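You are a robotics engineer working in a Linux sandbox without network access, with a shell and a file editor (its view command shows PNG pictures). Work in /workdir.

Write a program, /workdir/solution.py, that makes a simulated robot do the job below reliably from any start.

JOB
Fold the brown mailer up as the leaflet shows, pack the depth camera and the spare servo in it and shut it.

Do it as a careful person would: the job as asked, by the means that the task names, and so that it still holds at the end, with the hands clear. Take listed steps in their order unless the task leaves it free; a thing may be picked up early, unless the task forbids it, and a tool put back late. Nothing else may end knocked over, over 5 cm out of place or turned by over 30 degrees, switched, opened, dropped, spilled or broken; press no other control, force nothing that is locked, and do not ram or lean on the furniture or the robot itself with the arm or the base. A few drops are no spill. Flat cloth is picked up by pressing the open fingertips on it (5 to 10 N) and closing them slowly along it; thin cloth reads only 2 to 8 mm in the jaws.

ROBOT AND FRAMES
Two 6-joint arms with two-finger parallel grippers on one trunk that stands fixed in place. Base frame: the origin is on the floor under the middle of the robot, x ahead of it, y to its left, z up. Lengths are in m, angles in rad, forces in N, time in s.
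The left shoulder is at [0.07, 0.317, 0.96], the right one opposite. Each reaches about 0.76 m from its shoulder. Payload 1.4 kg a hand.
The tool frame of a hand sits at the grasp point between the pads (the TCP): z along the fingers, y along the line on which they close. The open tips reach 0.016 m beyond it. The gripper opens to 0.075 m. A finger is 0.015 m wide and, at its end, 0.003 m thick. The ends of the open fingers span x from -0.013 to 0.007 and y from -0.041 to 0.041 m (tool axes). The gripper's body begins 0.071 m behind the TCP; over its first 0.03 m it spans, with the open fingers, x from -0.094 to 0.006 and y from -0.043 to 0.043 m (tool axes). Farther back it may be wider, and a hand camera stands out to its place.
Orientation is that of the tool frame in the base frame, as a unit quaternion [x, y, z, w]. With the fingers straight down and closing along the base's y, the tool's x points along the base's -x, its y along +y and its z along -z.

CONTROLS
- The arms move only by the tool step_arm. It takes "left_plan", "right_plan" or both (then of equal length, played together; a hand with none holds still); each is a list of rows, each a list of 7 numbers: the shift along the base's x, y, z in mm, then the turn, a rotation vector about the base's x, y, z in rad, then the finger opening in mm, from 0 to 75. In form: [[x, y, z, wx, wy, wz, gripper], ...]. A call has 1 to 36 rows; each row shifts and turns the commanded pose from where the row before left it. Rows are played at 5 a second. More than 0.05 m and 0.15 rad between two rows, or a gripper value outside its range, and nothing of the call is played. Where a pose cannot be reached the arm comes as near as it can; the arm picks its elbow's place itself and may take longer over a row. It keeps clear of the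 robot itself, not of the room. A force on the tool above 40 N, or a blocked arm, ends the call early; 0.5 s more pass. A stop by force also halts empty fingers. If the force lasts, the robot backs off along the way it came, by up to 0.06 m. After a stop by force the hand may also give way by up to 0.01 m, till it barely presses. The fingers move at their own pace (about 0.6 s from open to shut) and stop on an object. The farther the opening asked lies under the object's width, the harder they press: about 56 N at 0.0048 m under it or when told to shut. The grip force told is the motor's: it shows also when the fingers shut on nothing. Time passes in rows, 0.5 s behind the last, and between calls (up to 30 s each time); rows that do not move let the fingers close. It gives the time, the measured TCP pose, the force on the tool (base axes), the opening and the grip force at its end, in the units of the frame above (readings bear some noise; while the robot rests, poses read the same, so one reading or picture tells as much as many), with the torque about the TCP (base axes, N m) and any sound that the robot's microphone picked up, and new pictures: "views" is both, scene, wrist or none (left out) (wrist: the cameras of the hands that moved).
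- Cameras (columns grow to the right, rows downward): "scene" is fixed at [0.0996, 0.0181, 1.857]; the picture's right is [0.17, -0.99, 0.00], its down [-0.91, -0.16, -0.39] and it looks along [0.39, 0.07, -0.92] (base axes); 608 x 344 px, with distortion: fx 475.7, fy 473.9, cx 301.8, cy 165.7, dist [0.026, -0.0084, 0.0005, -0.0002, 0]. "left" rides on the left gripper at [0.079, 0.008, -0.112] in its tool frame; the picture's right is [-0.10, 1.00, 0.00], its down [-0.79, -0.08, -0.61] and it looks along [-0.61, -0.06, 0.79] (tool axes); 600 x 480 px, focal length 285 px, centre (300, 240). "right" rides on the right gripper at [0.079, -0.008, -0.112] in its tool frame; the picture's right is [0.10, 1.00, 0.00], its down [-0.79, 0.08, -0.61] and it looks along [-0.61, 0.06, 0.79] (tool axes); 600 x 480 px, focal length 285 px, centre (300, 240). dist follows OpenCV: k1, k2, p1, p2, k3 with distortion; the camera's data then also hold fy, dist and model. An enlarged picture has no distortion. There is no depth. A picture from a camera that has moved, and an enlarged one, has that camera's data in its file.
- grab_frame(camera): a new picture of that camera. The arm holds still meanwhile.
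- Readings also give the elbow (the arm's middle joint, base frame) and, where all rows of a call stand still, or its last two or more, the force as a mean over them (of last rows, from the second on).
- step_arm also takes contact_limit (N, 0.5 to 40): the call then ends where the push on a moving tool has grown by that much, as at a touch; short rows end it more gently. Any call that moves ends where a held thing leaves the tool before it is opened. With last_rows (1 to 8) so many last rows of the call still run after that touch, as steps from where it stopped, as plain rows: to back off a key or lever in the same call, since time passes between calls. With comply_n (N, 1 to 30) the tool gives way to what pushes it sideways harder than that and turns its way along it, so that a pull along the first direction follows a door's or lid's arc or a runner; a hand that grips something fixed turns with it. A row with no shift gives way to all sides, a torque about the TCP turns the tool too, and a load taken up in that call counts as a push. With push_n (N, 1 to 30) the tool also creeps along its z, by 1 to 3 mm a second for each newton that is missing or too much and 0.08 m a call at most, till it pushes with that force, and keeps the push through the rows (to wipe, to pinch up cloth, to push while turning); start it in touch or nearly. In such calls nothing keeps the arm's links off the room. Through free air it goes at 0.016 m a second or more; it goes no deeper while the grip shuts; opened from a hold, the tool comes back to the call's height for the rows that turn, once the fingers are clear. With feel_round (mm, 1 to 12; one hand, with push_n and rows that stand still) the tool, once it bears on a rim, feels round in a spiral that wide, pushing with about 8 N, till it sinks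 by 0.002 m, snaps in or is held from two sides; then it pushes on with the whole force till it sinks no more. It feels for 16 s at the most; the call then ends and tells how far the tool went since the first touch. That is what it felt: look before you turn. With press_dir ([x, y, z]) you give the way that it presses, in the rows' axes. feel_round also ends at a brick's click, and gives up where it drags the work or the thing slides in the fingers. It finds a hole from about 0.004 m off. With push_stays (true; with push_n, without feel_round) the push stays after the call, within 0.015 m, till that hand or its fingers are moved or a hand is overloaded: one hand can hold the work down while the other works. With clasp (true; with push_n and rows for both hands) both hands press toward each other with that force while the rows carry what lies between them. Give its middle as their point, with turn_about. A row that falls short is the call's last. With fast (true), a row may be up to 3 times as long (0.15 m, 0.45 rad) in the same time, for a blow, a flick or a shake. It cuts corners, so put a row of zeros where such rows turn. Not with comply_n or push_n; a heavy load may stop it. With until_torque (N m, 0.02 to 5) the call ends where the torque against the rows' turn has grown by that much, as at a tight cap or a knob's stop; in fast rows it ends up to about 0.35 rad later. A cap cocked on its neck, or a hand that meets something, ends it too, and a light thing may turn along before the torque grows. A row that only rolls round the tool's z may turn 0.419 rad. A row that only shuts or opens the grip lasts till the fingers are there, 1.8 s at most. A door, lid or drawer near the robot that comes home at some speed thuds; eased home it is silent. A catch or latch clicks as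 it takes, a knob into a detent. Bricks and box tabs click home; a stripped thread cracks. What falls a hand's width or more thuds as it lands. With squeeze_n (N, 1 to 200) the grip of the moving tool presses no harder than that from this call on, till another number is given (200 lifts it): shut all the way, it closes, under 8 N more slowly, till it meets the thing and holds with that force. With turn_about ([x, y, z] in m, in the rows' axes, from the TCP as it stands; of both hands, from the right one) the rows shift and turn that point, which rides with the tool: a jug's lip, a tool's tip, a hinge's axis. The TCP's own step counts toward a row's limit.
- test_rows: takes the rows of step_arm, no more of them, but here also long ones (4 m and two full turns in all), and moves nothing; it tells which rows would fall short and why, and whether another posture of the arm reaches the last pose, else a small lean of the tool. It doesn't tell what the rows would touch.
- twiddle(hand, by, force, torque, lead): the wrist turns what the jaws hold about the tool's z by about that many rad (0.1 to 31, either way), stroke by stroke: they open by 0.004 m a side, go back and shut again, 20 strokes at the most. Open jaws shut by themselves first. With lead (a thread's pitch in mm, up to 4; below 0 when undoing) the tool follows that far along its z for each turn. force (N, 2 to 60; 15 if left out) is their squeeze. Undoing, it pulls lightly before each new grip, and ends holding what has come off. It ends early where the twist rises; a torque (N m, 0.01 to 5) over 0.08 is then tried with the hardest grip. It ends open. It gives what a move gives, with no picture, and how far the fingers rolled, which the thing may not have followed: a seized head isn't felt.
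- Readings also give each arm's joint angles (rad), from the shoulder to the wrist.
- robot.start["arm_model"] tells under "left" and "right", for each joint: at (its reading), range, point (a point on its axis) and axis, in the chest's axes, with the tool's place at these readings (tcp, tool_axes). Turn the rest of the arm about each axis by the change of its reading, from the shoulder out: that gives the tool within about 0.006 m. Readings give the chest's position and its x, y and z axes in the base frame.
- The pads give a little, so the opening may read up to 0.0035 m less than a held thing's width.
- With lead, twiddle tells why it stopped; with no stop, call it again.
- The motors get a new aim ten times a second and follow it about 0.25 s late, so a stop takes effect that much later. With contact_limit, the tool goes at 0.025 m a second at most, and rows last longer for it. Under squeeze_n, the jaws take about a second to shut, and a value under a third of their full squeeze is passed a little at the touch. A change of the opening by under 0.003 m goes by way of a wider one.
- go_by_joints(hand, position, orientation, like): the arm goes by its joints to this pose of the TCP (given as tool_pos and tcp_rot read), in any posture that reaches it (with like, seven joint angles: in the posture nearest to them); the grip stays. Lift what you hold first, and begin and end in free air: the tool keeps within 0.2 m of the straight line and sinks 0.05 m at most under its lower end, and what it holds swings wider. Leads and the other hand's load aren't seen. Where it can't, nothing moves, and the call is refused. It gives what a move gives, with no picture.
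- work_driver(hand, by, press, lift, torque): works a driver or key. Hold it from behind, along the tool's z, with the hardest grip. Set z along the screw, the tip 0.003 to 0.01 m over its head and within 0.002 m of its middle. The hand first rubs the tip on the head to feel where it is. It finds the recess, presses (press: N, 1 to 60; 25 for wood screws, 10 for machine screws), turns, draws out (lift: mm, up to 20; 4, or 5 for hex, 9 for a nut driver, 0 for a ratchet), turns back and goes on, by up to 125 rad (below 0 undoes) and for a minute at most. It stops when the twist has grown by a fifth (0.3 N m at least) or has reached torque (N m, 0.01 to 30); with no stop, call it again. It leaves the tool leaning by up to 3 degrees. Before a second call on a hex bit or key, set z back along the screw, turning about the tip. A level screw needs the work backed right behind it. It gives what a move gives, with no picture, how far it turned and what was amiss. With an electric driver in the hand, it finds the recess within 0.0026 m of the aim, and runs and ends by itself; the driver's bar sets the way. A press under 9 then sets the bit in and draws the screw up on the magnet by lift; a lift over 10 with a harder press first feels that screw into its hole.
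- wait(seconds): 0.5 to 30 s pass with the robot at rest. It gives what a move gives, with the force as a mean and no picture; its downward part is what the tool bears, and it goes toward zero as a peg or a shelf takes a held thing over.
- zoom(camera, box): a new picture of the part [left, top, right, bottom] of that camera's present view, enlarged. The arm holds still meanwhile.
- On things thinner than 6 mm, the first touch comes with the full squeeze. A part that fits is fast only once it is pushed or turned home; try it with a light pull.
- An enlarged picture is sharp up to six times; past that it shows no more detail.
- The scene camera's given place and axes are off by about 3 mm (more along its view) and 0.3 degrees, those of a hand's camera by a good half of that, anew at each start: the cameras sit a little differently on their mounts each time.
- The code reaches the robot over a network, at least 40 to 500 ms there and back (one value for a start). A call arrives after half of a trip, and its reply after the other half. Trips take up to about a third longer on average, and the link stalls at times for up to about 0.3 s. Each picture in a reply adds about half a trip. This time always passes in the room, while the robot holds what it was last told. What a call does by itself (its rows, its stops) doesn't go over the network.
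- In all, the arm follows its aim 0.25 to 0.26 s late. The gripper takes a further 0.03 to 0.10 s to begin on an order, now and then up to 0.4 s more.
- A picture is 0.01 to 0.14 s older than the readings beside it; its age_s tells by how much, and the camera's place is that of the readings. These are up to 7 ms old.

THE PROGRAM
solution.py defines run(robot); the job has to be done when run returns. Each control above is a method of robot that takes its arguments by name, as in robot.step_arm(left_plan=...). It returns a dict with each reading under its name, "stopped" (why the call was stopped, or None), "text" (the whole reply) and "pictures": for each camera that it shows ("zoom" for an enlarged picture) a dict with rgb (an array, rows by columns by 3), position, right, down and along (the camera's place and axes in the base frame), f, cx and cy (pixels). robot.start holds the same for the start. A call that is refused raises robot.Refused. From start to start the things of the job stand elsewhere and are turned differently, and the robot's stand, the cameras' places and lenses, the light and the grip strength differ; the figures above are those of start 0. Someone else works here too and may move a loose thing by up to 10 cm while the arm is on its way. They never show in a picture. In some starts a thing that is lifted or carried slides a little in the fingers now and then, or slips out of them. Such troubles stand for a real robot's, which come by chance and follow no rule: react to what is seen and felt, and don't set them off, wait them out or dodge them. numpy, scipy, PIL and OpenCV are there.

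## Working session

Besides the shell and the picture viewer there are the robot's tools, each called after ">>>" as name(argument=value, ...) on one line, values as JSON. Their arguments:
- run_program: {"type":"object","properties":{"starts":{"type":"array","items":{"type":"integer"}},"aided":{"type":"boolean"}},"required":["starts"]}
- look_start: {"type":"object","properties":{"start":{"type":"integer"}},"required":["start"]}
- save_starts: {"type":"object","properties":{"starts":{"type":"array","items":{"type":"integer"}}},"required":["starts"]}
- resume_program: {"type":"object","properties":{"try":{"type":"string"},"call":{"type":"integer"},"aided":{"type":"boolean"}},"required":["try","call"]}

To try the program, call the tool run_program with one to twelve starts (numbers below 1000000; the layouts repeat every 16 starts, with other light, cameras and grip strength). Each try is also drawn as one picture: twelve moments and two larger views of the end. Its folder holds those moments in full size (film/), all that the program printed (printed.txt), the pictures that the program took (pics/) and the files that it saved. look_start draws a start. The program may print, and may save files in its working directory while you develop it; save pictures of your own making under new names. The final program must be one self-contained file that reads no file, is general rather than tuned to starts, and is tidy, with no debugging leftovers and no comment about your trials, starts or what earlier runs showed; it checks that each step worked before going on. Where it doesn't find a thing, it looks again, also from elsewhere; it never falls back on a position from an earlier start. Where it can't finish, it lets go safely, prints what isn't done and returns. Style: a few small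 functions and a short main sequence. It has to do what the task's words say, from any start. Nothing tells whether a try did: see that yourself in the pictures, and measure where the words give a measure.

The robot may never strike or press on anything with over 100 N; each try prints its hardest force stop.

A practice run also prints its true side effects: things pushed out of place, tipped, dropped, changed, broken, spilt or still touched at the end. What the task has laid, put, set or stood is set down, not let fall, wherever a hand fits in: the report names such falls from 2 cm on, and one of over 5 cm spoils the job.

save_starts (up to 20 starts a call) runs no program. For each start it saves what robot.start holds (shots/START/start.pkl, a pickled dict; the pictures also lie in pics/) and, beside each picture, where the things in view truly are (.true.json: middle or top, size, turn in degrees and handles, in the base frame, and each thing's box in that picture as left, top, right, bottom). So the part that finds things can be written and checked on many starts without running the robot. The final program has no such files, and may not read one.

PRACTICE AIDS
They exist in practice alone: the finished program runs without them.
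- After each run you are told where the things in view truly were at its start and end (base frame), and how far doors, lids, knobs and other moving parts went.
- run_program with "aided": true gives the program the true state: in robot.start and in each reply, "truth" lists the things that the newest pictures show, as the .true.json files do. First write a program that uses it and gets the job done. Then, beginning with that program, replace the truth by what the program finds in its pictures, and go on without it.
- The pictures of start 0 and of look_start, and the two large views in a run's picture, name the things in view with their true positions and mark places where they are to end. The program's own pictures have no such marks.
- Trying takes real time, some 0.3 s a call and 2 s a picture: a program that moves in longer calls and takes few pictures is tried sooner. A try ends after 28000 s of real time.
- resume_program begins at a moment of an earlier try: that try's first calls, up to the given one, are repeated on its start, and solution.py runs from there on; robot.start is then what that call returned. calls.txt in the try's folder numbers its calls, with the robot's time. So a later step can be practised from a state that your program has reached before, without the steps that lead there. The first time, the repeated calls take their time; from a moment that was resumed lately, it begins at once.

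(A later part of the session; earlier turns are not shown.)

```bash
cd /workdir && ls && wc -l src/*.py exp/*.py tools/*.py && cat src/a_math.py src/b_arm.py
```

```text
calib.pkl
exp
old
pics
runs
shots
solution.py
src
start0
tools
v
   84 src/a_math.py
  164 src/b_arm.py
  116 src/c_model.py
  143 src/d_vision.py
   33 src/e_hands.py
  218 src/f_steps.py
  103 src/y_dev.py
   13 exp/body.py
   21 exp/cal.py
   19 exp/e1.py
   45 exp/e2.py
   28 exp/e3.py
   18 exp/e4.py
   18 exp/e5.py
   14 exp/e6.py
   23 exp/e7.py
   11 exp/e8.py
    7 exp/e9.py
   10 tools/build.py
   56 tools/calib.py
   22 tools/calib2.py
    5 tools/d1.py
    6 tools/d2.py
   33 tools/dry.py
   12 tools/lib.py
   15 tools/mont.py
   17 tools/p1.py
   21 tools/p2.py
    6 tools/p3.py
    9 tools/p4.py
    6 tools/p5.py
   15 tools/p6.py
  105 tools/plan.py
   26 tools/rect.py
   13 tools/t1.py
   11 tools/t2.py
   15 tools/top.py
 1481 total
"""Folds the mailer, packs the depth camera and the servo, and shuts the lid.

Lengths are in mm and angles in degrees. Poses are 4 x 4 matrices.
"""
import re

import cv2
import numpy as np
from scipy.optimize import least_squares
from scipy.spatial.transform import Rotation

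X, Y, Z = np.eye(3)
inv = np.linalg.inv
norm = np.linalg.norm


class Failed(Exception):
    """A step could not be done."""


# ---------------------------------------------------------------- geometry

def sin(degrees):
    return np.sin(np.radians(degrees))


def cos(degrees):
    return np.cos(np.radians(degrees))


def heading(vector):
    return np.degrees(np.arctan2(vector[1], vector[0]))


def wrap(degrees, period=360):
    return (degrees + period / 2) % period - period / 2


def unit(vector):
    vector = np.asarray(vector, float)
    return vector / (norm(vector, axis=-1, keepdims=True) + 1e-12)


def pose(place=(0, 0, 0), rotation=np.eye(3)):
    result = np.eye(4)
    result[:3, :3], result[:3, 3] = rotation, place
    return result


def rotation(vector):
    """The rotation matrix of a rotation vector in degrees."""
    return cv2.Rodrigues(np.radians(np.asarray(vector, float)))[0]


def turn(axis, degrees, about=(0, 0, 0)):
    matrix = rotation(unit(axis) * degrees)
    return pose(about - matrix @ about, matrix)


def nudge(six):
    """The pose made of three shifts and a rotation vector."""
    return pose(six[:3], rotation(six[3:]))


def difference(to, start):
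    """The shift and the rotation vector that lead from one pose to another."""
    spin = Rotation.from_matrix(to[:3, :3] @ start[:3, :3].T).as_rotvec(degrees=True)
    return np.r_[to[:3, 3] - start[:3, 3], spin]


def moved(start, six):
    """The reverse of difference."""
    return pose(start[:3, 3] + six[:3], rotation(six[3:]) @ start[:3, :3])


def apply(transform, points):
    return np.asarray(points, float) @ transform[:3, :3].T + transform[:3, 3]


def axes(z, x):
    """The rotation whose z axis is z and whose x axis lies nearest to x."""
    z = unit(z)
    x = unit(x - z * (z @ x))
    return np.c_[x, np.cross(z, x), z]


# ---------------------------------------------------------------- arms

TIP = np.array([1.2, 0, 16])
JOINTS = [0, 1, 3, 4, 5, 6]
LINK_MASSES = (1.3, 0.9, 0.45, 0.35, 0.6)
SAG_PER_NM = np.array([0, 0.07, 0.13, 0.35, 0.35, 0])
GIVE_PER_NM = np.array([0.17, 0.17, 0.17, 2.1, 3.2, 5.7])
# Usual size of an arm's errors: joint zeros, camera mount, arm mount.
ERROR_SPREAD = np.array([1, 1, 1, 2, 2, 2, 2, 1.5, 2, 0.2, 0.2, 0.2, 12, 12, 4, 0.6, 0.6, 0.6])


class Arm:
    """One arm: the model that the robot reports, and that model's errors as learnt from pictures."""

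    def __init__(self, start, name):
        model = start["arm_model"][name]
        chest = np.array(start["chest position"]) * 1000
        self.name = name
        self.zero = np.degrees(model["at"])[JOINTS]
        self.range = np.degrees(model["range"])[JOINTS]
        self.points = np.array(model["point"])[JOINTS] * 1000 + chest
        self.axes = unit(np.array(model["axis"])[JOINTS])
        tool = np.array(model["tool_axes"])
        self.tool = pose(np.array(model["tcp"]) * 1000 + chest, axes(tool[2], tool[0]))
        self.error = np.zeros(len(ERROR_SPREAD))
        self.read(start)
        self.mount = inv(self.reading) @ camera_pose(start["pictures"][name])
        self.resync()
        self.grip = float(np.clip(self.opening, 0, 75))

    def read(self, reply):
        self.reading = pose(np.array(reply[self.name + "_tool_pos"]) * 1000,
                            Rotation.from_quat(reply[self.name + "_tcp_rot"]).as_matrix())
        self.joints = self.solve(self.reading, np.degrees(reply[self.name + "_joint angles"])[JOINTS])
        self.force = np.array(reply.get(self.name + "_mean force", reply[self.name + "_wrist_force"]))
        self.opening = reply[self.name + "_opening"] * 1000

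    def resync(self):
        """Take the measured pose as the commanded one, as the robot does after a stop."""
        self.command, self.aim_joints, self.aim = self.reading, self.joints, self.pose

    def chain(self, joints):
        """The tool's pose and each joint's point and axis at these joint angles."""
        frame, points, directions = np.eye(4), [], []
        for point, axis, angle in zip(self.points, self.axes, joints - self.zero):
            points.append(apply(frame, point))
            directions.append(frame[:3, :3] @ axis)
            frame = frame @ turn(axis, angle, point)
        return frame @ self.tool, np.array(points), np.array(directions)

    def solve(self, target, joints):
        """The joint angles, near the given ones, at which the model puts the tool at the target."""
        scale = np.r_[np.full(3, np.degrees(1 / 200)), np.ones(3)]
        for _ in range(40):
            tool, points, directions = self.chain(joints)
            miss = difference(target, tool) * scale
            if abs(miss).max() < 0.005:
                break
            jacobian = np.r_[np.cross(directions, tool[:3, 3] - points).T / 200, directions.T]
            step = np.linalg.solve(jacobian.T @ jacobian + 1e-3 * np.eye(6), jacobian.T @ miss)
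            joints = joints + step * min(1, 25 / abs(step).max())
        return joints

    def within_range(self, joints):
        """The joint angles cut to their ranges; the tool's attitude yields, the place of its tips doesn't."""
        low, high = (self.range + (2, -2)).T
        tips = apply(self.chain(joints)[0], TIP)
        for _ in range(5):
            if (joints > high).any() or (joints < low).any():
                joints = self.solve(tip_at(tips, self.chain(joints.clip(low, high))[0][:3, :3]), joints)
        return joints.clip(low, high)

    def sag(self, joints):
        """How far the joints give under the arm's weight, which the motors don't see."""
        tool, points, directions = self.chain(joints)
        centres = [points[1:3].mean(0), points[2:4].mean(0), points[4], points[5], apply(tool, (-44, 0, -90))]
        torque = np.zeros(6)
        for link, (centre, mass) in enumerate(zip(centres, LINK_MASSES), 2):
            torque[:link] += mass * 9.81e-3 * (np.cross(Z, centre - points) * directions).sum(1)[:link]
        return torque * SAG_PER_NM

    def true_pose(self, joints, error):
        mounting = pose(self.points[0]) @ nudge(error[12:]) @ pose(-self.points[0])
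        return mounting @ self.chain(joints + error[:6] + self.sag(joints))[0]

    def true_camera(self, joints, error):
        return self.true_pose(joints, error) @ moved(self.mount, error[6:12])

    @property
    def pose(self):
        return self.true_pose(self.joints, self.error)

    def pushing(self, target, force, finger=0):
        """The aim at which the soft joints leave the tool at the target while its tips exert a force."""
        tool, points, directions = self.chain(self.solve(target, self.aim_joints))
        torque = np.cross(directions, apply(tool, TIP + finger * Y) - points) @ force / 1000
        give = torque * (GIVE_PER_NM + SAG_PER_NM)
        return moved(target, np.r_[np.radians(give) @ np.cross(directions, tool[:3, 3] - points), give @ directions])

    def row_to(self, target, grip):
        """The step_arm row that takes the true tool from its last aim to the target."""
        mounting = pose(self.points[0]) @ nudge(self.error[12:]) @ pose(-self.points[0])
        joints = self.solve(inv(mounting) @ target, self.aim_joints) - self.error[:6]
        joints = self.within_range(joints - self.sag(joints))
        for _ in range(30):
            command = self.chain(joints)[0]
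            step = difference(command, self.command)
            if norm(step[:3]) < 49 and norm(step[3:]) < 8.5:
                break
            joints = 0.8 * joints + 0.2 * self.aim_joints
        self.command, self.aim_joints, self.aim, self.grip = command, joints, target, grip
        return [*map(float, step[:3]), *map(float, np.radians(step[3:])), float(grip)]


class Rig:
    """Both arms and the cameras."""

    def __init__(self, robot):
        self.robot = robot
        self.left, self.right = self.arms = Arm(robot.start, "left"), Arm(robot.start, "right")

    def arm(self, side):
        return self.right if side > 0 else self.left

    def move(self, paths, speed=30, spin=7, rest=0, **options):
        """Lead the arms along their paths, side by side.

        A path is a list of poses, each alone or paired with a finger opening.
        speed and spin are the largest shift and turn of a row; rest adds rows that stand still.
        """
        rows = {arm: [] for arm in paths}
        last = {arm: (arm.aim, arm.grip) for arm in paths}
        for index in range(max(map(len, paths.values()))):
            stops = {arm: path[min(index, len(path) - 1)] for arm, path in paths.items()}
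            stops = {arm: stop if isinstance(stop, tuple) else (stop, last[arm][1]) for arm, stop in stops.items()}
            steps = {arm: difference(stops[arm][0], last[arm][0]) for arm in paths}
            count = max(int(max(norm(step[:3]) / speed, norm(step[3:]) / spin) + 0.999) or 1 for step in steps.values())
            for arm, (start, grip) in last.items():
                rows[arm] += [(moved(start, steps[arm] * part), grip + (stops[arm][1] - grip) * part)
                              for part in np.arange(1, count + 1) / count]
            last = stops
        for arm in paths:
            rows[arm] += [last[arm]] * rest
        for first in range(0, max(map(len, rows.values())), 36):
            self.play({arm: rows[arm][first:first + 36] for arm in paths}, options)

    def play(self, rows, options):
        plans = {arm.name + "_plan": [arm.row_to(*row) for row in rows[arm]] for arm in rows}
        self.reply = self.robot.step_arm(**plans, **options)
        for arm in self.arms:
            arm.read(self.reply)
        if self.reply["stopped"] or "out of reach" in self.reply["text"]:
            for arm in rows:
                arm.resync()
            if "left the tool" not in self.reply["text"]:
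                raise Failed(self.reply["stopped"] or "a pose is out of reach")
            done = max(int(re.search(r"row (\d+)", self.reply["text"])[1]) - 2, 0)
            self.move({arm: rows[arm][done:] for arm in rows}, **options)

    def look(self, arm):
        picture = self.robot.grab_frame(camera=arm.name)["pictures"][arm.name]
        return View(picture, arm.true_camera(arm.joints, arm.error))
```

```bash
cd /workdir && cat src/c_model.py src/e_hands.py src/f_steps.py
```

```text
# ---------------------------------------------------------------- the mailer

TABLE = 740
CARD = 3


def die_cut():
    """The panels of the flat blank: parent, a point of the crease, the way away from it, outline.

    The origin is the middle of the floor panel; y leads to the lid and x to the right.
    Panels that come in pairs are named (name, side), with side -1 for left and 1 for right.
    """
    def both(half):
        return half + [(-x, y) for x, y in half[::-1] if x]

    panels = {
        "floor": (None, None, None, both([(83.3, -51.5), (83.3, 51.5)])),
        "front": ("floor", -51.5 * Y, -Y, both([(0, -101), (6, -103), (10.5, -111.8), (80, -111.8), (80, -51.5)])),
        "back": ("floor", 51.5 * Y, Y, both([(80, 51.5), (80, 112.5)])),
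        "lid": ("back", 112.5 * Y, Y, both([(72.5, 112.5), (72.5, 212.9)])),
        "flap": ("lid", 212.9 * Y, Y,
                 both([(67.2, 212.9), (67.2, 244), (66, 251.5), (61.3, 258.7), (54, 264), (45, 266)])),
    }
    ear = [(80, 54.5), (122.5, 54.5), (126.5, 58.5), (126.5, 94), (102, 108.5), (80, 110)]
    pairs = {
        "front ear": ("front", 80, [(x, -y) for x, y in ear[::-1]]),
        "back ear": ("back", 80, ear),
        "outer": ("floor", 83.3, [(83.3, -52.7), (144.2, -52.7), (144.2, 52.7), (83.3, 52.7)]),
        "top": ("outer", 144.2, [(144.2, -48.6), (151, -48.3), (151, 48.3), (144.2, 48.6)]),
        "inner": ("top", 151, [(151, -48.3), (209, -45.3), (209, -10), (212, -9), (212, 9), (209, 10),
                               (209, 45.3), (151, 48.3)]),
        "wing": ("lid", 71.7, [(72.5, 115), (80, 116), (87, 119), (97, 125), (107.5, 135), (116, 145.5),
                               (123.3, 157), (123.3, 186.5), (72.5, 204.5)]),
    }
    for side in (-1, 1):
        for name, (parent, crease, outline) in pairs.items():
            panels[name, side] = (parent if parent in panels else (parent, side), side * crease * X, side * X,
                                  [(side * x, y) for x, y in outline][::side])
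    return panels


PANELS = die_cut()
NAMES = list(PANELS)
MAP_ORIGIN = np.array([-220, -120])


def panel_maps():
    """For each panel a map of the flat blank, two pixels to the mm, that marks where it lies."""
    maps = np.zeros((len(PANELS), 800, 880), np.uint8)
    for image, (_, _, _, outline) in zip(maps, PANELS.values()):
        cv2.fillPoly(image, [np.round((np.array(outline) - MAP_ORIGIN) * 2).astype(np.int32)], 1)
    return maps.astype(bool)


def rim_points():
    """Points along all panels' outlines: the panel's number, the point, the way out of the panel."""
    rim = []
    for number, (_, _, _, outline) in enumerate(PANELS.values()):
        corners = np.c_[outline, np.zeros(len(outline))]
        for start, end in zip(corners, np.roll(corners, -1, 0)):
            length, along = norm(end - start), unit(end - start)
            if length > 11:
                rim += [(number, start + along * way, np.cross(along, Z))
                        for way in np.linspace(2.5, length - 2.5, int(length / 4))]
    return [np.array(column) for column in zip(*rim)]


PANEL_MAPS = panel_maps()
RIM_PANEL, RIM_POINT, RIM_OUTWARD = rim_points()


class Mailer:
    """Where the mailer lies and how far each panel is folded."""

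    def __init__(self, place, folds=()):
        self.pose = place
        self.folds = {**dict.fromkeys(NAMES[1:], 0.0), **dict(folds)}

    def folded(self, folds):
        return Mailer(self.pose, {**self.folds, **folds})

    def mirrored(self, side):
        """The mailer with the folds of the given side on its right."""
        return self.folded({(name[0], name[1] * side): fold for name, fold in self.folds.items() if type(name) is tuple})

    def place(self, tool, side=1):
        """A tool pose in the mailer's frame, meant for its right side, as it is in the room for the given side."""
        return self.pose @ np.diag([side, 1, 1, 1]) @ tool @ np.diag([1, side, 1, 1])

    def frames(self):
        """For each panel, the pose that takes points of the flat blank to where they are now."""
        frames = {"floor": self.pose}
        for name in NAMES[1:]:
            parent, crease, away, _ = PANELS[name]
            frames[name] = frames[parent] @ turn((away[1], -away[0], 0), self.folds[name], crease + Z * CARD / 2)
        return frames

    def cover(self):
        """Points spread over all panels, just inside their rims."""
        frames = np.array(list(self.frames().values()))[RIM_PANEL]
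        return (np.einsum("nij,nj->ni", frames[:, :3, :3], RIM_POINT - 3 * RIM_OUTWARD) + frames[:, :3, 3])[::5]

    def first_hit(self, origin, rays):
        """The number of the panel that each ray meets first, or -1."""
        hit, nearest = np.full(len(rays), -1), np.full(len(rays), np.inf)
        for number, frame in enumerate(self.frames().values()):
            start, along = apply(inv(frame), origin), rays @ frame[:3, :3]
            for face in (0, CARD):
                distance = (face - start[2]) / (along[:, 2] + 1e-12)
                spot = (start[:2] + along[:, :2] * distance[:, None] - MAP_ORIGIN) * 2 + 0.5
                column, row = np.clip(spot, 0, (879, 799)).astype(int).T
                met = PANEL_MAPS[number, row, column] & (distance > 0) & (distance < nearest)
                hit[met], nearest[met] = number, distance[met]
        return hit


# ---------------------------------------------------------------- placing the hands

def facing(azimuth, tilt, roll=0):
    """Fingers tilted from straight down toward an azimuth. Without roll, the hand's camera trails."""
    ahead = np.array([cos(azimuth), sin(azimuth), 0])
    return axes(ahead * sin(tilt) - Z * cos(tilt), -ahead * cos(tilt) - Z * sin(tilt)) @ rotation(Z * roll)


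def tip_at(place, attitude, finger=0):
    """The tool's pose with the middle of the tips, or a tip that far along the jaws' line, at a place."""
    return pose(place, attitude) @ pose(-TIP - finger * Y)


def touching(folds, panel, spot, attitude, gap=0):
    """The tool's pose with the shut fingertips on a panel's outer face, at a spot of the flat blank."""
    frame = Mailer(np.eye(4), folds).frames()[panel]
    corner = abs(frame[:3, 2] @ attitude) @ (5.2, 2, 0)
    return tip_at(apply(frame, (*spot, -corner - gap)), attitude)


def mirrored(tool, side):
    """A tool pose meant for the right side, as it is for the given side."""
    return np.diag([side, 1, 1, 1]) @ tool @ np.diag([1, side, 1, 1])


def raised(tool, height):
    return pose(Z * height) @ tool


def drawn_back(tool, distance):
    return tool @ pose(-Z * distance)


# ---------------------------------------------------------------- folding

SIDES = (1, -1)


def overfold(rest):
    """How far a crease has to be held folded to stay at the given angle."""
    return 14 + rest / 0.65


def on_panel(box, panel, angle, spot, attitude, gap=0, side=1):
    """The tool's pose on a panel folded to an angle. Paired panels are described for the right side."""
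    right = (panel[0], 1) if isinstance(panel, tuple) else panel
    return box.place(touching({**box.mirrored(side).folds, right: angle}, right, spot, attitude, gap), side)


def ready(box, side):
    """Where a hand waits beside the mailer, with its camera on it."""
    return tip_at((min(box.pose[0, 3], 400) - 40, box.pose[1, 3] - side * 225, TABLE + 170), facing(side * 70, 12))


def hold_down(rig, arm, tool, force=15):
    rig.move({arm: [(drawn_back(tool, 95), 0), drawn_back(tool, 30), raised(tool, 5)]}, rest=1)
    rig.move({arm: [tool, arm.pushing(tool, -force * Z)]}, speed=5, rest=1)


def take(rig, arm, tool, opening=30, approach=50):
    rig.move({arm: [(drawn_back(tool, approach), opening), drawn_back(tool, 15), tool]}, rest=1)
    rig.move({arm: [(tool, 0)]}, rest=3)


def let_go(rig, arm, tool, opening=30, retreat=50):
    rig.move({arm: [tool, (tool, opening)]}, speed=5, rest=2)
    rig.move({arm: [drawn_back(tool, retreat)]}, speed=20)


def insist(rig, arm, tool, seconds=5):
    """Make up for what the soft joints have given, and stay till the crease has set."""
    for rest in (1, 1, 5 * seconds - 10):
        lag = difference(tool, arm.pose)
        rig.move({arm: [moved(arm.aim, lag * min(1, 6 / norm(lag[:3])))]}, speed=4, rest=rest)


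def station(side):
    """Where the mailer stands while that side of it is worked on."""
    return pose((420 if side else 385, 0, TABLE)) @ turn(Z, -90 - 26 * side)


def carry(rig, arm, box, tool, goal):
    """Slide the gripped mailer to the goal."""
    way, grasp = difference(goal, box.pose), inv(box.pose) @ tool
    rig.move({arm: [raised(moved(box.pose, way * part) @ grasp, 5) for part in np.linspace(0, 1, 16)]}, speed=12)
    rig.move({arm: [goal @ grasp]}, speed=5)
    return Mailer(goal, box.folds)


def lid_grasp(box, side):
    """The pose of the hand of that side where it grips the standing lid."""
    lid = Mailer(np.eye(4), box.folds).frames()["lid"]
    lean = rotation(X * max(0, 82 - box.folds["back"] - box.folds["lid"]))
    return box.pose @ mirrored(lid @ tip_at((56, 186, 1.5), lean @ axes((-sin(48), -cos(48), 0), X)), side)


def turn_by_lid(rig, box, side, goal):
    arm, grasp = rig.arm(side), lid_grasp(box, side)
    rig.move({arm: [raised(ready(box, side), 60)]})
    take(rig, arm, grasp, 50, 70)
    box = carry(rig, arm, box, grasp, goal)
    let_go(rig, arm, lid_grasp(box, side), 50, 70)
    return box


def fold_back(rig, box, near, angle):
    holder, pusher = rig.arm(-near), rig.arm(near)
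    hold, *way_out = [box.place(tip_at((0, y, z), facing(90, 47, -90)), near)
                      for y, z in ((-14, 4), (-24, 9), (-125, 40), (-185, 45))]
    above, before, under = [box.place(tip_at((0, y, z), facing(270, 57, 90)), near)
                            for y, z in ((285, 50), (278, 3.5), (252, 3.5))]

    def by_flap(fold, bend, gap=0):
        folds = {"back": fold, "lid": bend, "flap": box.folds["flap"] + bend / 2}
        return box.place(touching(folds, "flap", (0, 253), facing(270, 57, 90), gap), near)

    def at(fold, gap=-2):
        tilt, way = np.interp(fold, (45, 90, 130), (78, 55, 35)), np.interp(fold, (45, 90), (122, 110))
        return on_panel(box, "back", fold, (0, way), facing(270, tilt, 90), gap, near)

    rig.move({pusher: [(above, 0), before]})
    hold_down(rig, holder, hold, 15)
    rig.move({pusher: [under]}, speed=5)
    rig.move({pusher: [by_flap(fold, min(fold * 0.8, 10)) for fold in range(5, 96, 5)]}, speed=15, rest=20)
    rig.move({pusher: [by_flap(fold, 0, max(0, 15 - fold / 4)) for fold in range(100, 30, -10)]}, speed=25)
    rig.move({pusher: [drawn_back(at(43, 8), 60), at(43, 8)]})
    rig.move({pusher: [at(fold) for fold in np.linspace(50, 132, 9)]}, speed=12, rest=10)
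    rig.move({holder: [hold, *way_out]}, speed=20)
    rig.move({pusher: [pusher.pushing(at(angle), -6 * Z)]}, speed=4)
    insist(rig, pusher, at(angle))
    rig.move({pusher: [at(fold, 0) for fold in np.arange(angle - 5, 75, -10)] + [at(72, 8), drawn_back(at(72, 8), 70)]}, speed=20)


def fold_front(rig, box, near, angle):
    holder, pusher = rig.arm(near), rig.arm(-near)
    *way_in, hold = [box.place(tip_at(place, rotation(6 * X) @ facing(180, 13, 3)), near)
                     for place in ((130, 130, 190), (150, 50, 190), (110, -25, 140), (35, 20, 4))]
    above, before, under = [box.place(tip_at((-22, y, z), facing(90, 57, -90)), near)
                            for y, z in ((-135, 50), (-122, 3.5), (-101, 3.5))]

    def at(fold, gap=-2):
        return on_panel(box, "front", fold, (-22, -102), facing(90, 57, -90), gap, near)

    rig.move({pusher: [(above, 0), before], holder: [(tool, 0) for tool in way_in]})
    hold_down(rig, holder, hold, 20)
    rig.move({pusher: [under]}, speed=5)
    for folds in np.array_split(np.linspace(20, angle, 13), 3):
        rig.move({pusher: [at(fold) for fold in folds]}, speed=12)
    insist(rig, pusher, at(angle))
    rig.move({pusher: [at(fold, 0) for fold in np.arange(angle - 5, 75, -10)] + [at(72, 8), drawn_back(at(72, 8), 90)]}, speed=20)
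    rig.move({holder: [hold, drawn_back(hold, 10), drawn_back(hold, 95), *way_in[::-1]]})


def front_grasp(box, side):
    """The pose of the hand of that side where it grips the standing front wall."""
    wall = Mailer(np.eye(4), box.folds).frames()["front"]
    return box.pose @ mirrored(wall @ tip_at((46, -90, 1.5), axes((-sin(33), cos(33), 0), X)), side)


EAR_ATTITUDES = {"front ear": {0: (121, 31, -69), 160: (204, 45, -20)},
                 "back ear": {0: (200, 58, 52), 55: (137, 58, 60), 110: (118, 59, 47), 170: (127, 48, -15)}}


def keyed(value, attitudes):
    """The attitude at a value, from a table of attitudes."""
    return facing(*(np.interp(value, list(attitudes), column) for column in zip(*attitudes.values())))


def fold_ear(rig, box, ear, side, angle):
    arm, start = rig.arm(side), box.folds[ear, side]

    def at(fold, gap=0):
        return on_panel(box, (ear, side), fold, (115, -91) if ear == "front ear" else (116, 76),
                        keyed(fold, EAR_ATTITUDES[ear]), gap, side)

    rig.move({arm: [(drawn_back(at(start, 18), 60), 0)]}, rest=1)
    rig.move({arm: [at(start, 16)]}, speed=20, rest=1)
    for folds in np.array_split(np.linspace(start, angle, 15), 3):
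        rig.move({arm: [at(fold) for fold in folds]}, speed=8, spin=2)
    insist(rig, arm, at(angle))
    rig.move({arm: [at(fold) for fold in np.arange(angle - 10, 90, -15)] + [at(85, 10), raised(at(85, 25), 70)]}, speed=20, spin=4)


def fold_ears(rig, box, side, goal):
    holder = rig.arm(-side)
    take(rig, holder, front_grasp(box, -side))
    box = box.folded({"front": 84})
    grasp = front_grasp(box, -side)
    rig.move({holder: [grasp, holder.pushing(grasp, -8 * Z)]}, speed=4, spin=2)
    fold_ear(rig, box.folded({"back": 85}), "back ear", side, 172)
    fold_ear(rig, box, "front ear", side, 163)
    box = box.folded({"front": 89})
    rig.move({holder: [holder.pushing(front_grasp(box, -side), -8 * Z)]}, speed=4, spin=2)
    box = carry(rig, holder, box, front_grasp(box, -side), goal)
    let_go(rig, holder, front_grasp(box, -side))
    return box


def on_side(box, side, folds, spot, tilt, opening=None):
    """Pose and opening with the inner finger on the inner wall; unless told, the other backs the outer wall."""
    frames = Mailer(np.eye(4), zip((("outer", 1), ("top", 1), ("inner", 1)), folds)).frames()
    place = apply(frames["inner", 1], (spot, -5, -1))
    if opening is None:
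        opening = (85.5 - place[0]) / cos(tilt)
    return box.place(tip_at(place, rotation(Y * tilt) @ facing(90, min(36, folds[0] * 0.7)), opening / 2), side), opening


def raise_side(rig, box, side):
    holder, arm, grasp = rig.arm(-side), rig.arm(side), lid_grasp(box, -side)

    def at(fold, spot=195):
        return on_side(box, side, (fold, min(9, fold), min(8, fold)), spot, 57, 0)[0]

    rig.move({arm: [(raised(at(0, 232), 60), 0), raised(at(0, 232), 17)]})
    take(rig, holder, grasp, 50, 70)
    rig.move({holder: [raised(turn(box.pose[:3, 1], -7 * side, box.pose[:3, 3]) @ grasp, 22)],
              arm: [raised(at(0, 232), 7)]}, speed=10, spin=3, rest=1)
    rig.move({arm: [raised(at(0), 7)]}, speed=15)
    rig.move({arm: [at(12)], holder: [raised(grasp, -1)]}, speed=6, spin=2)
    rig.move({arm: [at(fold) for fold in range(20, 91, 10)]}, speed=12, spin=2, rest=20)
    rig.move({arm: [at(fold) for fold in range(80, 29, -10)] + [at(30, 235), raised(at(30, 235), 50)]}, speed=20, spin=4)
    let_go(rig, holder, grasp, 50, 70)


def roll_side(rig, box, side):
    holder, arm = rig.arm(-side), rig.arm(side)
    slack, upright, eased = [raised(lid_grasp(box.folded({"back": fold, "lid": 0}), -side), -1) for fold in (82, 92, 87)]

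    def at(*key):
        return on_side(box, side, *key)

    rig.move({arm: [at((40, 0, 0), 270, 57, 0), at((25, 0, 0), 245, 57, 0), at((25, 0, 0), 205, 57, 0)]})
    take(rig, holder, lid_grasp(box, -side), 50, 70)
    rig.move({holder: [slack]}, speed=6, spin=2)
    rig.move({arm: [at((fold, 8, 7), 195, 57, 0) for fold in range(40, 91, 10)]}, speed=12, spin=2)
    rig.move({arm: [at((90, 28, 12), 185, 45, 0), at((90, 43, 12), 180, 35, 55), at((90, 63, 12), 178, 35, 55)]}, speed=8, spin=2)
    rig.move({holder: [upright]}, speed=6, spin=2)
    log(difference(tmailer().pose, box.pose))
    rig.move({arm: [at((90, 88, 12), 178, 33, 48), at((90, 105, 15), 178, 25)]}, speed=5, spin=2, rest=20)
    rig.move({arm: [at((90, 98, 40), 190, 10), at((90, 95, 55), 194, 0)]}, speed=6, spin=3)
    rig.move({holder: [eased]}, speed=6, spin=2)
    home = at((90, 90, 90), 193, 0)[0]
    rig.move({arm: [(home, 4)]}, speed=3, rest=5)
    rig.move({arm: [home]}, rest=5, squeeze_n=10)
    for force in (6, 12, 18):
        rig.move({arm: [arm.pushing(home, -force * Z)]}, speed=3, rest=5)
    let_go(rig, arm, home, 30, 70)
    rig.move({arm: [arm.aim]}, squeeze_n=200)
    let_go(rig, holder, eased, 50, 70)
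```

```bash
cd /workdir && cat src/d_vision.py src/y_dev.py exp/e9.py
```

```text
# ---------------------------------------------------------------- seeing

def camera_pose(picture):
    return pose(np.array(picture["position"]) * 1000, axes(picture["along"], np.array(picture["right"])))


class View:
    """A picture with its camera's pose. warmth is about 1 on card, -1 on the table and 0 on grey."""

    def __init__(self, picture, place=None):
        self.pose = camera_pose(picture) if place is None else place
        self.focal = np.array([picture["f"], picture.get("fy", picture["f"])])
        self.centre = np.array([picture["cx"], picture["cy"]]) - 0.5
        self.bend = np.array(picture.get("dist", (0, 0)))[:2]
        self.rgb = cv2.GaussianBlur(picture["rgb"].astype(np.float32), (0, 0), 0.7)
        self.size = np.array(self.rgb.shape[1::-1])
        red, _, blue = cv2.split(cv2.GaussianBlur(self.rgb, (0, 0), 0.8))
        hue = (red - blue) / (red + blue + 20)
        warm, cold = hue[hue > 0.1], hue[hue < -0.08]
        cast = (np.median(warm) + np.median(cold)) / 2 if min(len(warm), len(cold)) > 2000 else 0.015
        self.warmth = ((hue - cast) / 0.17).astype(np.float32)

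    def project(self, points, place=None):
        local = apply(inv(self.pose if place is None else place), points)
        flat = local[..., :2] / np.maximum(local[..., 2:], 1)
        square = np.minimum((flat ** 2).sum(-1, keepdims=True), 1)
        return flat * (1 + self.bend[0] * square + self.bend[1] * square ** 2) * self.focal + self.centre

    def rays(self, pixels):
        flat = (np.asarray(pixels, float) - self.centre) / self.focal
        square = np.minimum((flat ** 2).sum(-1, keepdims=True), 1)
        flat = flat / (1 + self.bend[0] * square + self.bend[1] * square ** 2)
        return unit(np.concatenate([flat, np.ones_like(square)], -1) @ self.pose[:3, :3].T)

    def shows(self, pixels, margin=4):
        return ((pixels > margin) & (pixels < self.size - 1 - margin)).all(-1)


def sample(image, pixels):
    pixels = pixels.astype(np.float32)
    return cv2.remap(image, pixels[..., 0], pixels[..., 1], cv2.INTER_LINEAR)


class Outline:
    """Those points of the mailer's rims that should stand against the table, and where a picture has them."""

    def __init__(self, view, mailer, reach):
        self.view, eye = view, view.pose[:3, 3]
        frames = np.array(list(mailer.frames().values()))
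        upper = np.array([apply(inv(frame), eye)[2] > CARD / 2 for frame in frames])
        self.panel, self.point = RIM_PANEL, RIM_POINT + np.outer(upper[RIM_PANEL], Z * CARD)
        pixel = view.project(self.places(frames))
        along = unit(view.project(self.places(frames, np.cross(Z, RIM_OUTWARD))) - pixel)
        normal = np.c_[along[:, 1], -along[:, 0]]
        normal *= np.sign(((view.project(self.places(frames, RIM_OUTWARD)) - pixel) * normal).sum(1))[:, None]
        other_face = view.project(self.places(frames, np.outer(1 - 2 * upper[RIM_PANEL], Z * CARD)))
        cut = np.clip(((other_face - pixel) * normal).sum(1), 0, 15)
        free = (view.shows(pixel) & (mailer.first_hit(eye, view.rays(pixel - 3 * normal)) == self.panel)
                & (mailer.first_hit(eye, view.rays(pixel + (cut + 5)[:, None] * normal)) < 0))
        self.expected = self.panel[free]
        offset, found = self.search(pixel, normal, cut, reach)
        kept = free & found
        self.panel, self.point, self.normal = self.panel[kept], self.point[kept], normal[kept]
        self.pixel = (pixel + normal * offset[:, None])[kept]

    def places(self, frames, offset=0):
        frames = frames[self.panel]
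        return np.einsum("nij,nj->ni", frames[:, :3, :3], self.point + offset) + frames[:, :3, 3]

    def search(self, pixel, normal, cut, reach):
        """Along each normal, the step from card to the table or to the dark cut edge before it."""
        steps = np.arange(-reach - 1, reach + 1.1, 0.5)
        line = pixel[:, None] + normal[:, None] * steps[:, None]
        red, _, blue = np.moveaxis(sample(self.view.rgb, line), -1, 0)
        fall = -np.gradient(np.where(cut[:, None] > 1.5, red, 1.5 * (red - blue)), axis=1)
        fits = ((sample(self.view.warmth, line - 2.5 * normal[:, None]) > 0.4)
                & (sample(self.view.warmth, line + (cut + 4)[:, None, None] * normal[:, None]) < -0.45))
        best = (fall * fits)[:, 1:-1].argmax(1) + 1
        before, peak, after = (fall[np.arange(len(best)), best + shift] for shift in (-1, 0, 1))
        fine = np.clip((before - after) / np.minimum(2 * (before - 2 * peak + after), -1e-6), -1, 1)
        return steps[best] + fine / 2, (peak > 3) & fits[np.arange(len(best)), best]

    def misses(self, frames, place=None):
        return ((self.view.project(self.places(frames), place) - self.pixel) * self.normal).sum(1)


def locate_camera(view, mailer):
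    """Correct a view's pose by the mailer's outline; give the covariance of the result, or None."""
    start, frames, change = view.pose, np.array(list(mailer.frames().values())), np.zeros(6)
    for reach in (40, 25, 15, 8, 5, 4):
        outline = Outline(view, mailer, reach)
        if len(outline.panel) < 30:
            return None
        fit = least_squares(lambda six: np.r_[outline.misses(frames, moved(start, six)), six[:3] / 30, six[3:] / 10],
                            change, loss="cauchy", f_scale=reach / 8)
        change, view.pose = fit.x, moved(start, fit.x)
    return inv(fit.jac.T @ fit.jac) if np.median(abs(fit.fun)) < 0.4 else None


def learn_errors(arm, sightings):
    """Fit the arm's errors to sightings: joint angles, the camera's true pose and its covariance."""
    play = np.diag([0.5, 0.5, 0.5, 0.12, 0.12, 0.12]) ** 2
    weights = [inv(np.linalg.cholesky(covariance + play)) for _, _, covariance in sightings]

    def misses(error):
        return np.concatenate([error / ERROR_SPREAD] + [weight @ difference(arm.true_camera(joints, error), seen)
                                                        for (joints, seen, _), weight in zip(sightings, weights)])

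    arm.error = least_squares(misses, arm.error, x_scale=ERROR_SPREAD, loss="soft_l1", f_scale=2.5).x
    arm.aim = arm.true_pose(arm.aim_joints, arm.error)


def refit(mailer, views, loose=(), reaches=(25, 12, 6, 4)):
    """The mailer moved on the table, and its loose panels turned, to match the pictures."""
    def changed(change):
        return Mailer(mailer.pose @ nudge([*change[:2], 0, 0, 0, change[2]]), mailer.folds).folded(
            {name: mailer.folds[name] + angle for name, angle in zip(loose, change[3:])})

    def misses(change):
        frames = np.array(list(changed(change).frames().values()))
        return np.concatenate([change / 15] + [outline.misses(frames) for outline in outlines])

    change = np.zeros(3 + len(loose))
    for reach in reaches:
        outlines = [Outline(view, changed(change), reach) for view in views]
        change = least_squares(misses, change, loss="cauchy", f_scale=reach / 6).x
    return changed(change)


def seek(mailer, views, shift, spin):
    """The mailer moved by up to shift and turned by up to spin, so that it covers card and no table."""
    for shift, spin, step in ((shift, spin, 15), (15, 6, 5)):
        line = np.arange(-shift, shift + 1, step)
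        shifts = np.stack(np.meshgrid(line, line, [0]), -1).reshape(-1, 3)
        turns = [turn(Z, angle, mailer.pose[:3, 3]) for angle in np.arange(-spin, spin + 1, step / 2.5)]
        points = mailer.cover()
        scores = np.array([sum(sample(view.warmth, view.project(apply(turned, points) + shifts[:, None]))
                               .clip(-0.7, 0.5).sum(1) for view in views) for turned in turns])
        best_turn, best_shift = np.unravel_index(scores.argmax(), scores.shape)
        mailer = Mailer(pose(shifts[best_shift]) @ turns[best_turn] @ mailer.pose, mailer.folds)
    return mailer


# ================= DEV ONLY
import pickle,copy,traceback
np.set_printoptions(precision=1,suppress=True,linewidth=200)
def log(*a):
    with open('log.txt','a') as f: print(*a,file=f)
SHORT={'left lid wing':'Lw','right lid wing':'Rw','lid':'lid','tuck flap':'flap','back wall':'B','front wall':'F','left back ear':'LB','right back ear':'RB','left front ear':'LF','right front ear':'RF','left outer wall':'Lo','right outer wall':'Ro','left wall top':'Lt','right wall top':'Rt','left inner wall':'Li','right inner wall':'Ri'}
LONG={'lid':'lid','flap':'flap','B':'back','F':'front',**{a+k:(n,s) for a,s in(('L',-1),('R',1)) for k,n in dict(w='wing',B='back ear',F='front ear',o='outer',t='top',i='inner').items()}}
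def tbox(r):
    t=[x for x in r['truth'] if x['name']=='brown mailer'][0]
    return pose([t['centre'][0]*1000,t['centre'][1]*1000,740])@turn(Z,t['yaw'])
def tang(r):
    T={SHORT[x['name'][13:]]:x for x in r.get('truth',[]) if 'now' in x and x['name'][13:] in SHORT};A={k:round(x['now'],1) for k,x in T.items()}
    if any(x['name']=='brown mailer' for x in r.get('truth',[])):
        B=tbox(r)
        for w,ks,sg in(('B',('LB','RB'),1),('F',('LF','RF'),-1)):
            for k in ks:
                if w not in A and k in T:a=np.array(T[k]['axis'])@B[:3,:3];a*=np.sign(a[2]+.01*sg*a[1]);A[w]=round(np.degrees(np.arctan2(a[2],sg*a[1])),1)
        if 'B' not in A and 'lid' in T:p=apply(inv(B),np.array(T['lid']['pivot'])*1000);A['B']=round(np.degrees(np.arctan2(p[2]-1.5,p[1]-51.5)),1)
    return A
class Proxy:
    def __init__(s,robot,n=0): s.robot=robot;s.start=s.last=robot.start;s.n=n;s.Refused=robot.Refused;s.rec=[];s.mech=[];s.time=robot.start.get('time',0)
    def __getattr__(s,k):
        def f(**kw):
            s.n+=1;r=getattr(s.robot,k)(**kw);s.last=r;s.time=r.get('time',s.time)
            ex=[l for l in r['text'].split('\n') if l and not any(k in l for k in('tool_pos','tcp_rot','force:','moment','opening','joint angles','elbow','chest','time:','joints allow','stops so far'))]
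            if ex and k not in('zoom','grab_frame'):log(s.n,'!!',' '.join(ex)[:230])
            return r
        return f
class G: pass
def tmailer(): return Mailer(tbox(G.p.last),{LONG[k]:v for k,v in tang(G.p.last).items()})
def st(tag,B,*arms,at=(1,0,16)):
    r=G.p.last;t=[x for x in r.get('truth',[]) if x['name']=='brown mailer']
    o=[G.p.n,tag]
    for a in arms:o+=[a.name[0],apply(inv(B)@a.pose,at),'F',(a.force@B[:3,:3]).round().astype(int),'g%.1f'%a.opening]
    if t:
        d=difference(tbox(r),B);o+=['| d(%.0f %.0f %.0f) z%d t%d'%(*(d[:3]@B[:3,:3])[:2],d[5],t[0]['centre'][2]*1000-741,t[0]['tilt'])]
    log(*o,' '.join(f'{k}={v}' for k,v in sorted(tang(r).items()) if abs(v)>.9))
def snap(B,at=(0,0,30),r=170):
    c=G.scene;u=c.project(apply(B,at));d=r*c.focal[0]/norm(apply(B,at)-c.pose[:3,3])
    box=np.r_[u-[d,d*.57],u+[d,d*.57]].round().astype(int).clip(0,[608,344,608,344])
    G.p.zoom(camera='scene',box=box.tolist());log(G.p.n,'snap')
_look=Rig.look
def look(self,arm):
    pic=self.robot.grab_frame(camera=arm.name)["pictures"][arm.name];P=arm.true_camera(arm.joints,arm.error)
    G.p.rec.append(dict(n=G.p.n,pic=pic,pose=P,arm=arm.name,joints=arm.joints,tool=arm.pose,opening=arm.opening,truth=G.p.last.get('truth',[])))
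    return View(pic,P)
Rig.look=look
_play=Rig.play
def play(self,rows,options):
    ok=_play(self,rows,options)
    for a in rows:G.p.mech.append(dict(n=G.p.n,arm=a.name,q=a.joints,qc=a.aim_joints,F=np.array(self.reply[a.name+'_wrist_force']),M=np.array(self.reply[a.name+'_moment']),ok=ok))
    return ok
Rig.play=play
def checkpoint(name,rig,**state):
    rig.move({rig.left:[rig.left.aim]})
    pickle.dump(dict(n=G.p.n,arms=[a.__dict__ for a in rig.arms],scene=G.scenepic,state={k:('M',v.pose,v.folds) if isinstance(v,Mailer) else v for k,v in state.items()}),open('ck_%s.pkl'%name,'wb'));log(G.p.n,'== CK',name,'t=%.0f'%G.p.time)
def run(robot):
    ck=pickle.loads(bytes.fromhex(RESUME)) if RESUME else None
    G.p=Proxy(robot,ck['n'] if ck else 0)
    G.scenepic=ck['scene'] if ck else {**robot.start['pictures']['scene'],'rgb':np.zeros((4,4,3),np.uint8)}
    G.scene=View(G.scenepic)
    if ck:
        rig=Rig.__new__(Rig);rig.robot=G.p;rig.left,rig.right=rig.arms=Arm.__new__(Arm),Arm.__new__(Arm)
        for a,d in zip(rig.arms,ck['arms']):a.__dict__=d
    else: rig=Rig(G.p)
    try: experiment(rig,STAGE,**({k:Mailer(*v[1:]) if isinstance(v,tuple) else v for k,v in ck['state'].items()} if ck else {}))
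    except Exception: log(traceback.format_exc()[-450:]);print('EXC')
    finally: pickle.dump(G.p.mech,open('mech.pkl','wb'));pickle.dump(G.p.rec,open('rec.pkl','wb'));log('end t=%.0f'%G.p.time)
def hand(B,p,z,x,at=(1,0,16)): return B@pose(p,axes(z,np.array(x,float)))@pose(-np.array(at,float))
def see(rig,M,loose=(),arms=None):
    V=[rig.look(a) for a in arms or rig.arms];M=refit(seek(M,V,60,48),V,loose)
    t=tmailer();log('   see',M.pose[:2,3],'%.1f'%heading(M.pose[:,0]),'true',t.pose[:2,3],'%.0f'%heading(t.pose[:,0]),*['%s %.1f/%.1f'%(n,M.folds[n],t.folds[n]) for n in loose]);return M
G.seen={};G.B=None;G.auto=True
_move=Rig.move
def move(self,paths,*a,**k):
    import sys
    ok=_move(self,paths,*a,**k);r=G.p.last;f=sys._getframe(1)
    if G.auto and f.f_code.co_name!='checkpoint':
        t=[x for x in r.get('truth',[]) if x['name']=='brown mailer'];o=[G.p.n,f.f_code.co_name[:8]+'']
        if t:
            B=tbox(r);d=difference(B,G.B) if G.B is not None else np.zeros(6);G.B=B
        if G.B is not None:
            for a in paths:
                F=a.force@G.B[:3,:3];o+=[a.name[0]+'(%.0f %.0f %.0f)'%tuple(apply(inv(G.B)@a.pose,TIP))+('F(%.0f %.0f %.0f)'%tuple(F) if norm(F)>7 else '')+('g%.1f'%a.opening if .3<a.opening<74 else '')]
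        if t:
            if abs(d).max()>1.5:o+=['d(%.0f %.0f %.0f)'%(*(d[:3]@B[:3,:3])[:2],d[5])]
            if t[0]['tilt']:o+=['tilt%d'%t[0]['tilt']]
        for n,v in sorted(tang(r).items()):
            if abs(v-G.seen.get(n,0))>1.2:o+=['%s=%.0f'%(n,v)];G.seen[n]=v
        log(*o)
    return ok
Rig.move=move
def truebox(M):
    t=tmailer();return Mailer(t.pose,{**M.folds,**{LONG[k]:v for k,v in tang(G.p.last).items()}})
def observe(rig,M,tag=''):
    rig.move({rig.arm(s):[(ready(M,s),75)] for s in SIDES},rest=3)
    for a in rig.arms:rig.look(a);M=truebox(M)
    snap(M.pose,(0,0,50),240);M=truebox(M)
    G.p.rec.append(dict(n=G.p.n,pic=G.p.last['pictures']['zoom'],arm='scene',pose=None))
    for r in G.p.rec[-3:]:r['M']=(M.pose,M.folds)
    log('   at',M.pose[:2,3],'%.0f'%heading(M.pose[:,0]),*['%s=%.0f'%(k,M.folds[n]) for k,n in LONG.items() if abs(M.folds[n])>1]);return M
def chain(rig,stage,M,steps):
    names=list(steps)
    for n in names[names.index(stage)+1:]:
        M=observe(rig,steps[n](M) or M);checkpoint(n,rig,M=M)
def experiment(rig,stage,M=None):
    chain(rig,stage,M,dict(p2=0,B=lambda M:fold_back(rig,M,1,144),F=lambda M:fold_front(rig,M,1,157),S=lambda M:turn_by_lid(rig,M,1,station(1)),
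      e1=lambda M:fold_ears(rig,M,1,station(-1)),e2=lambda M:fold_ears(rig,M,-1,station(0)),u1=lambda M:raise_side(rig,M,1),u2=lambda M:raise_side(rig,M,-1),s1=lambda M:roll_side(rig,M,1),s2=lambda M:roll_side(rig,M,-1)))
```

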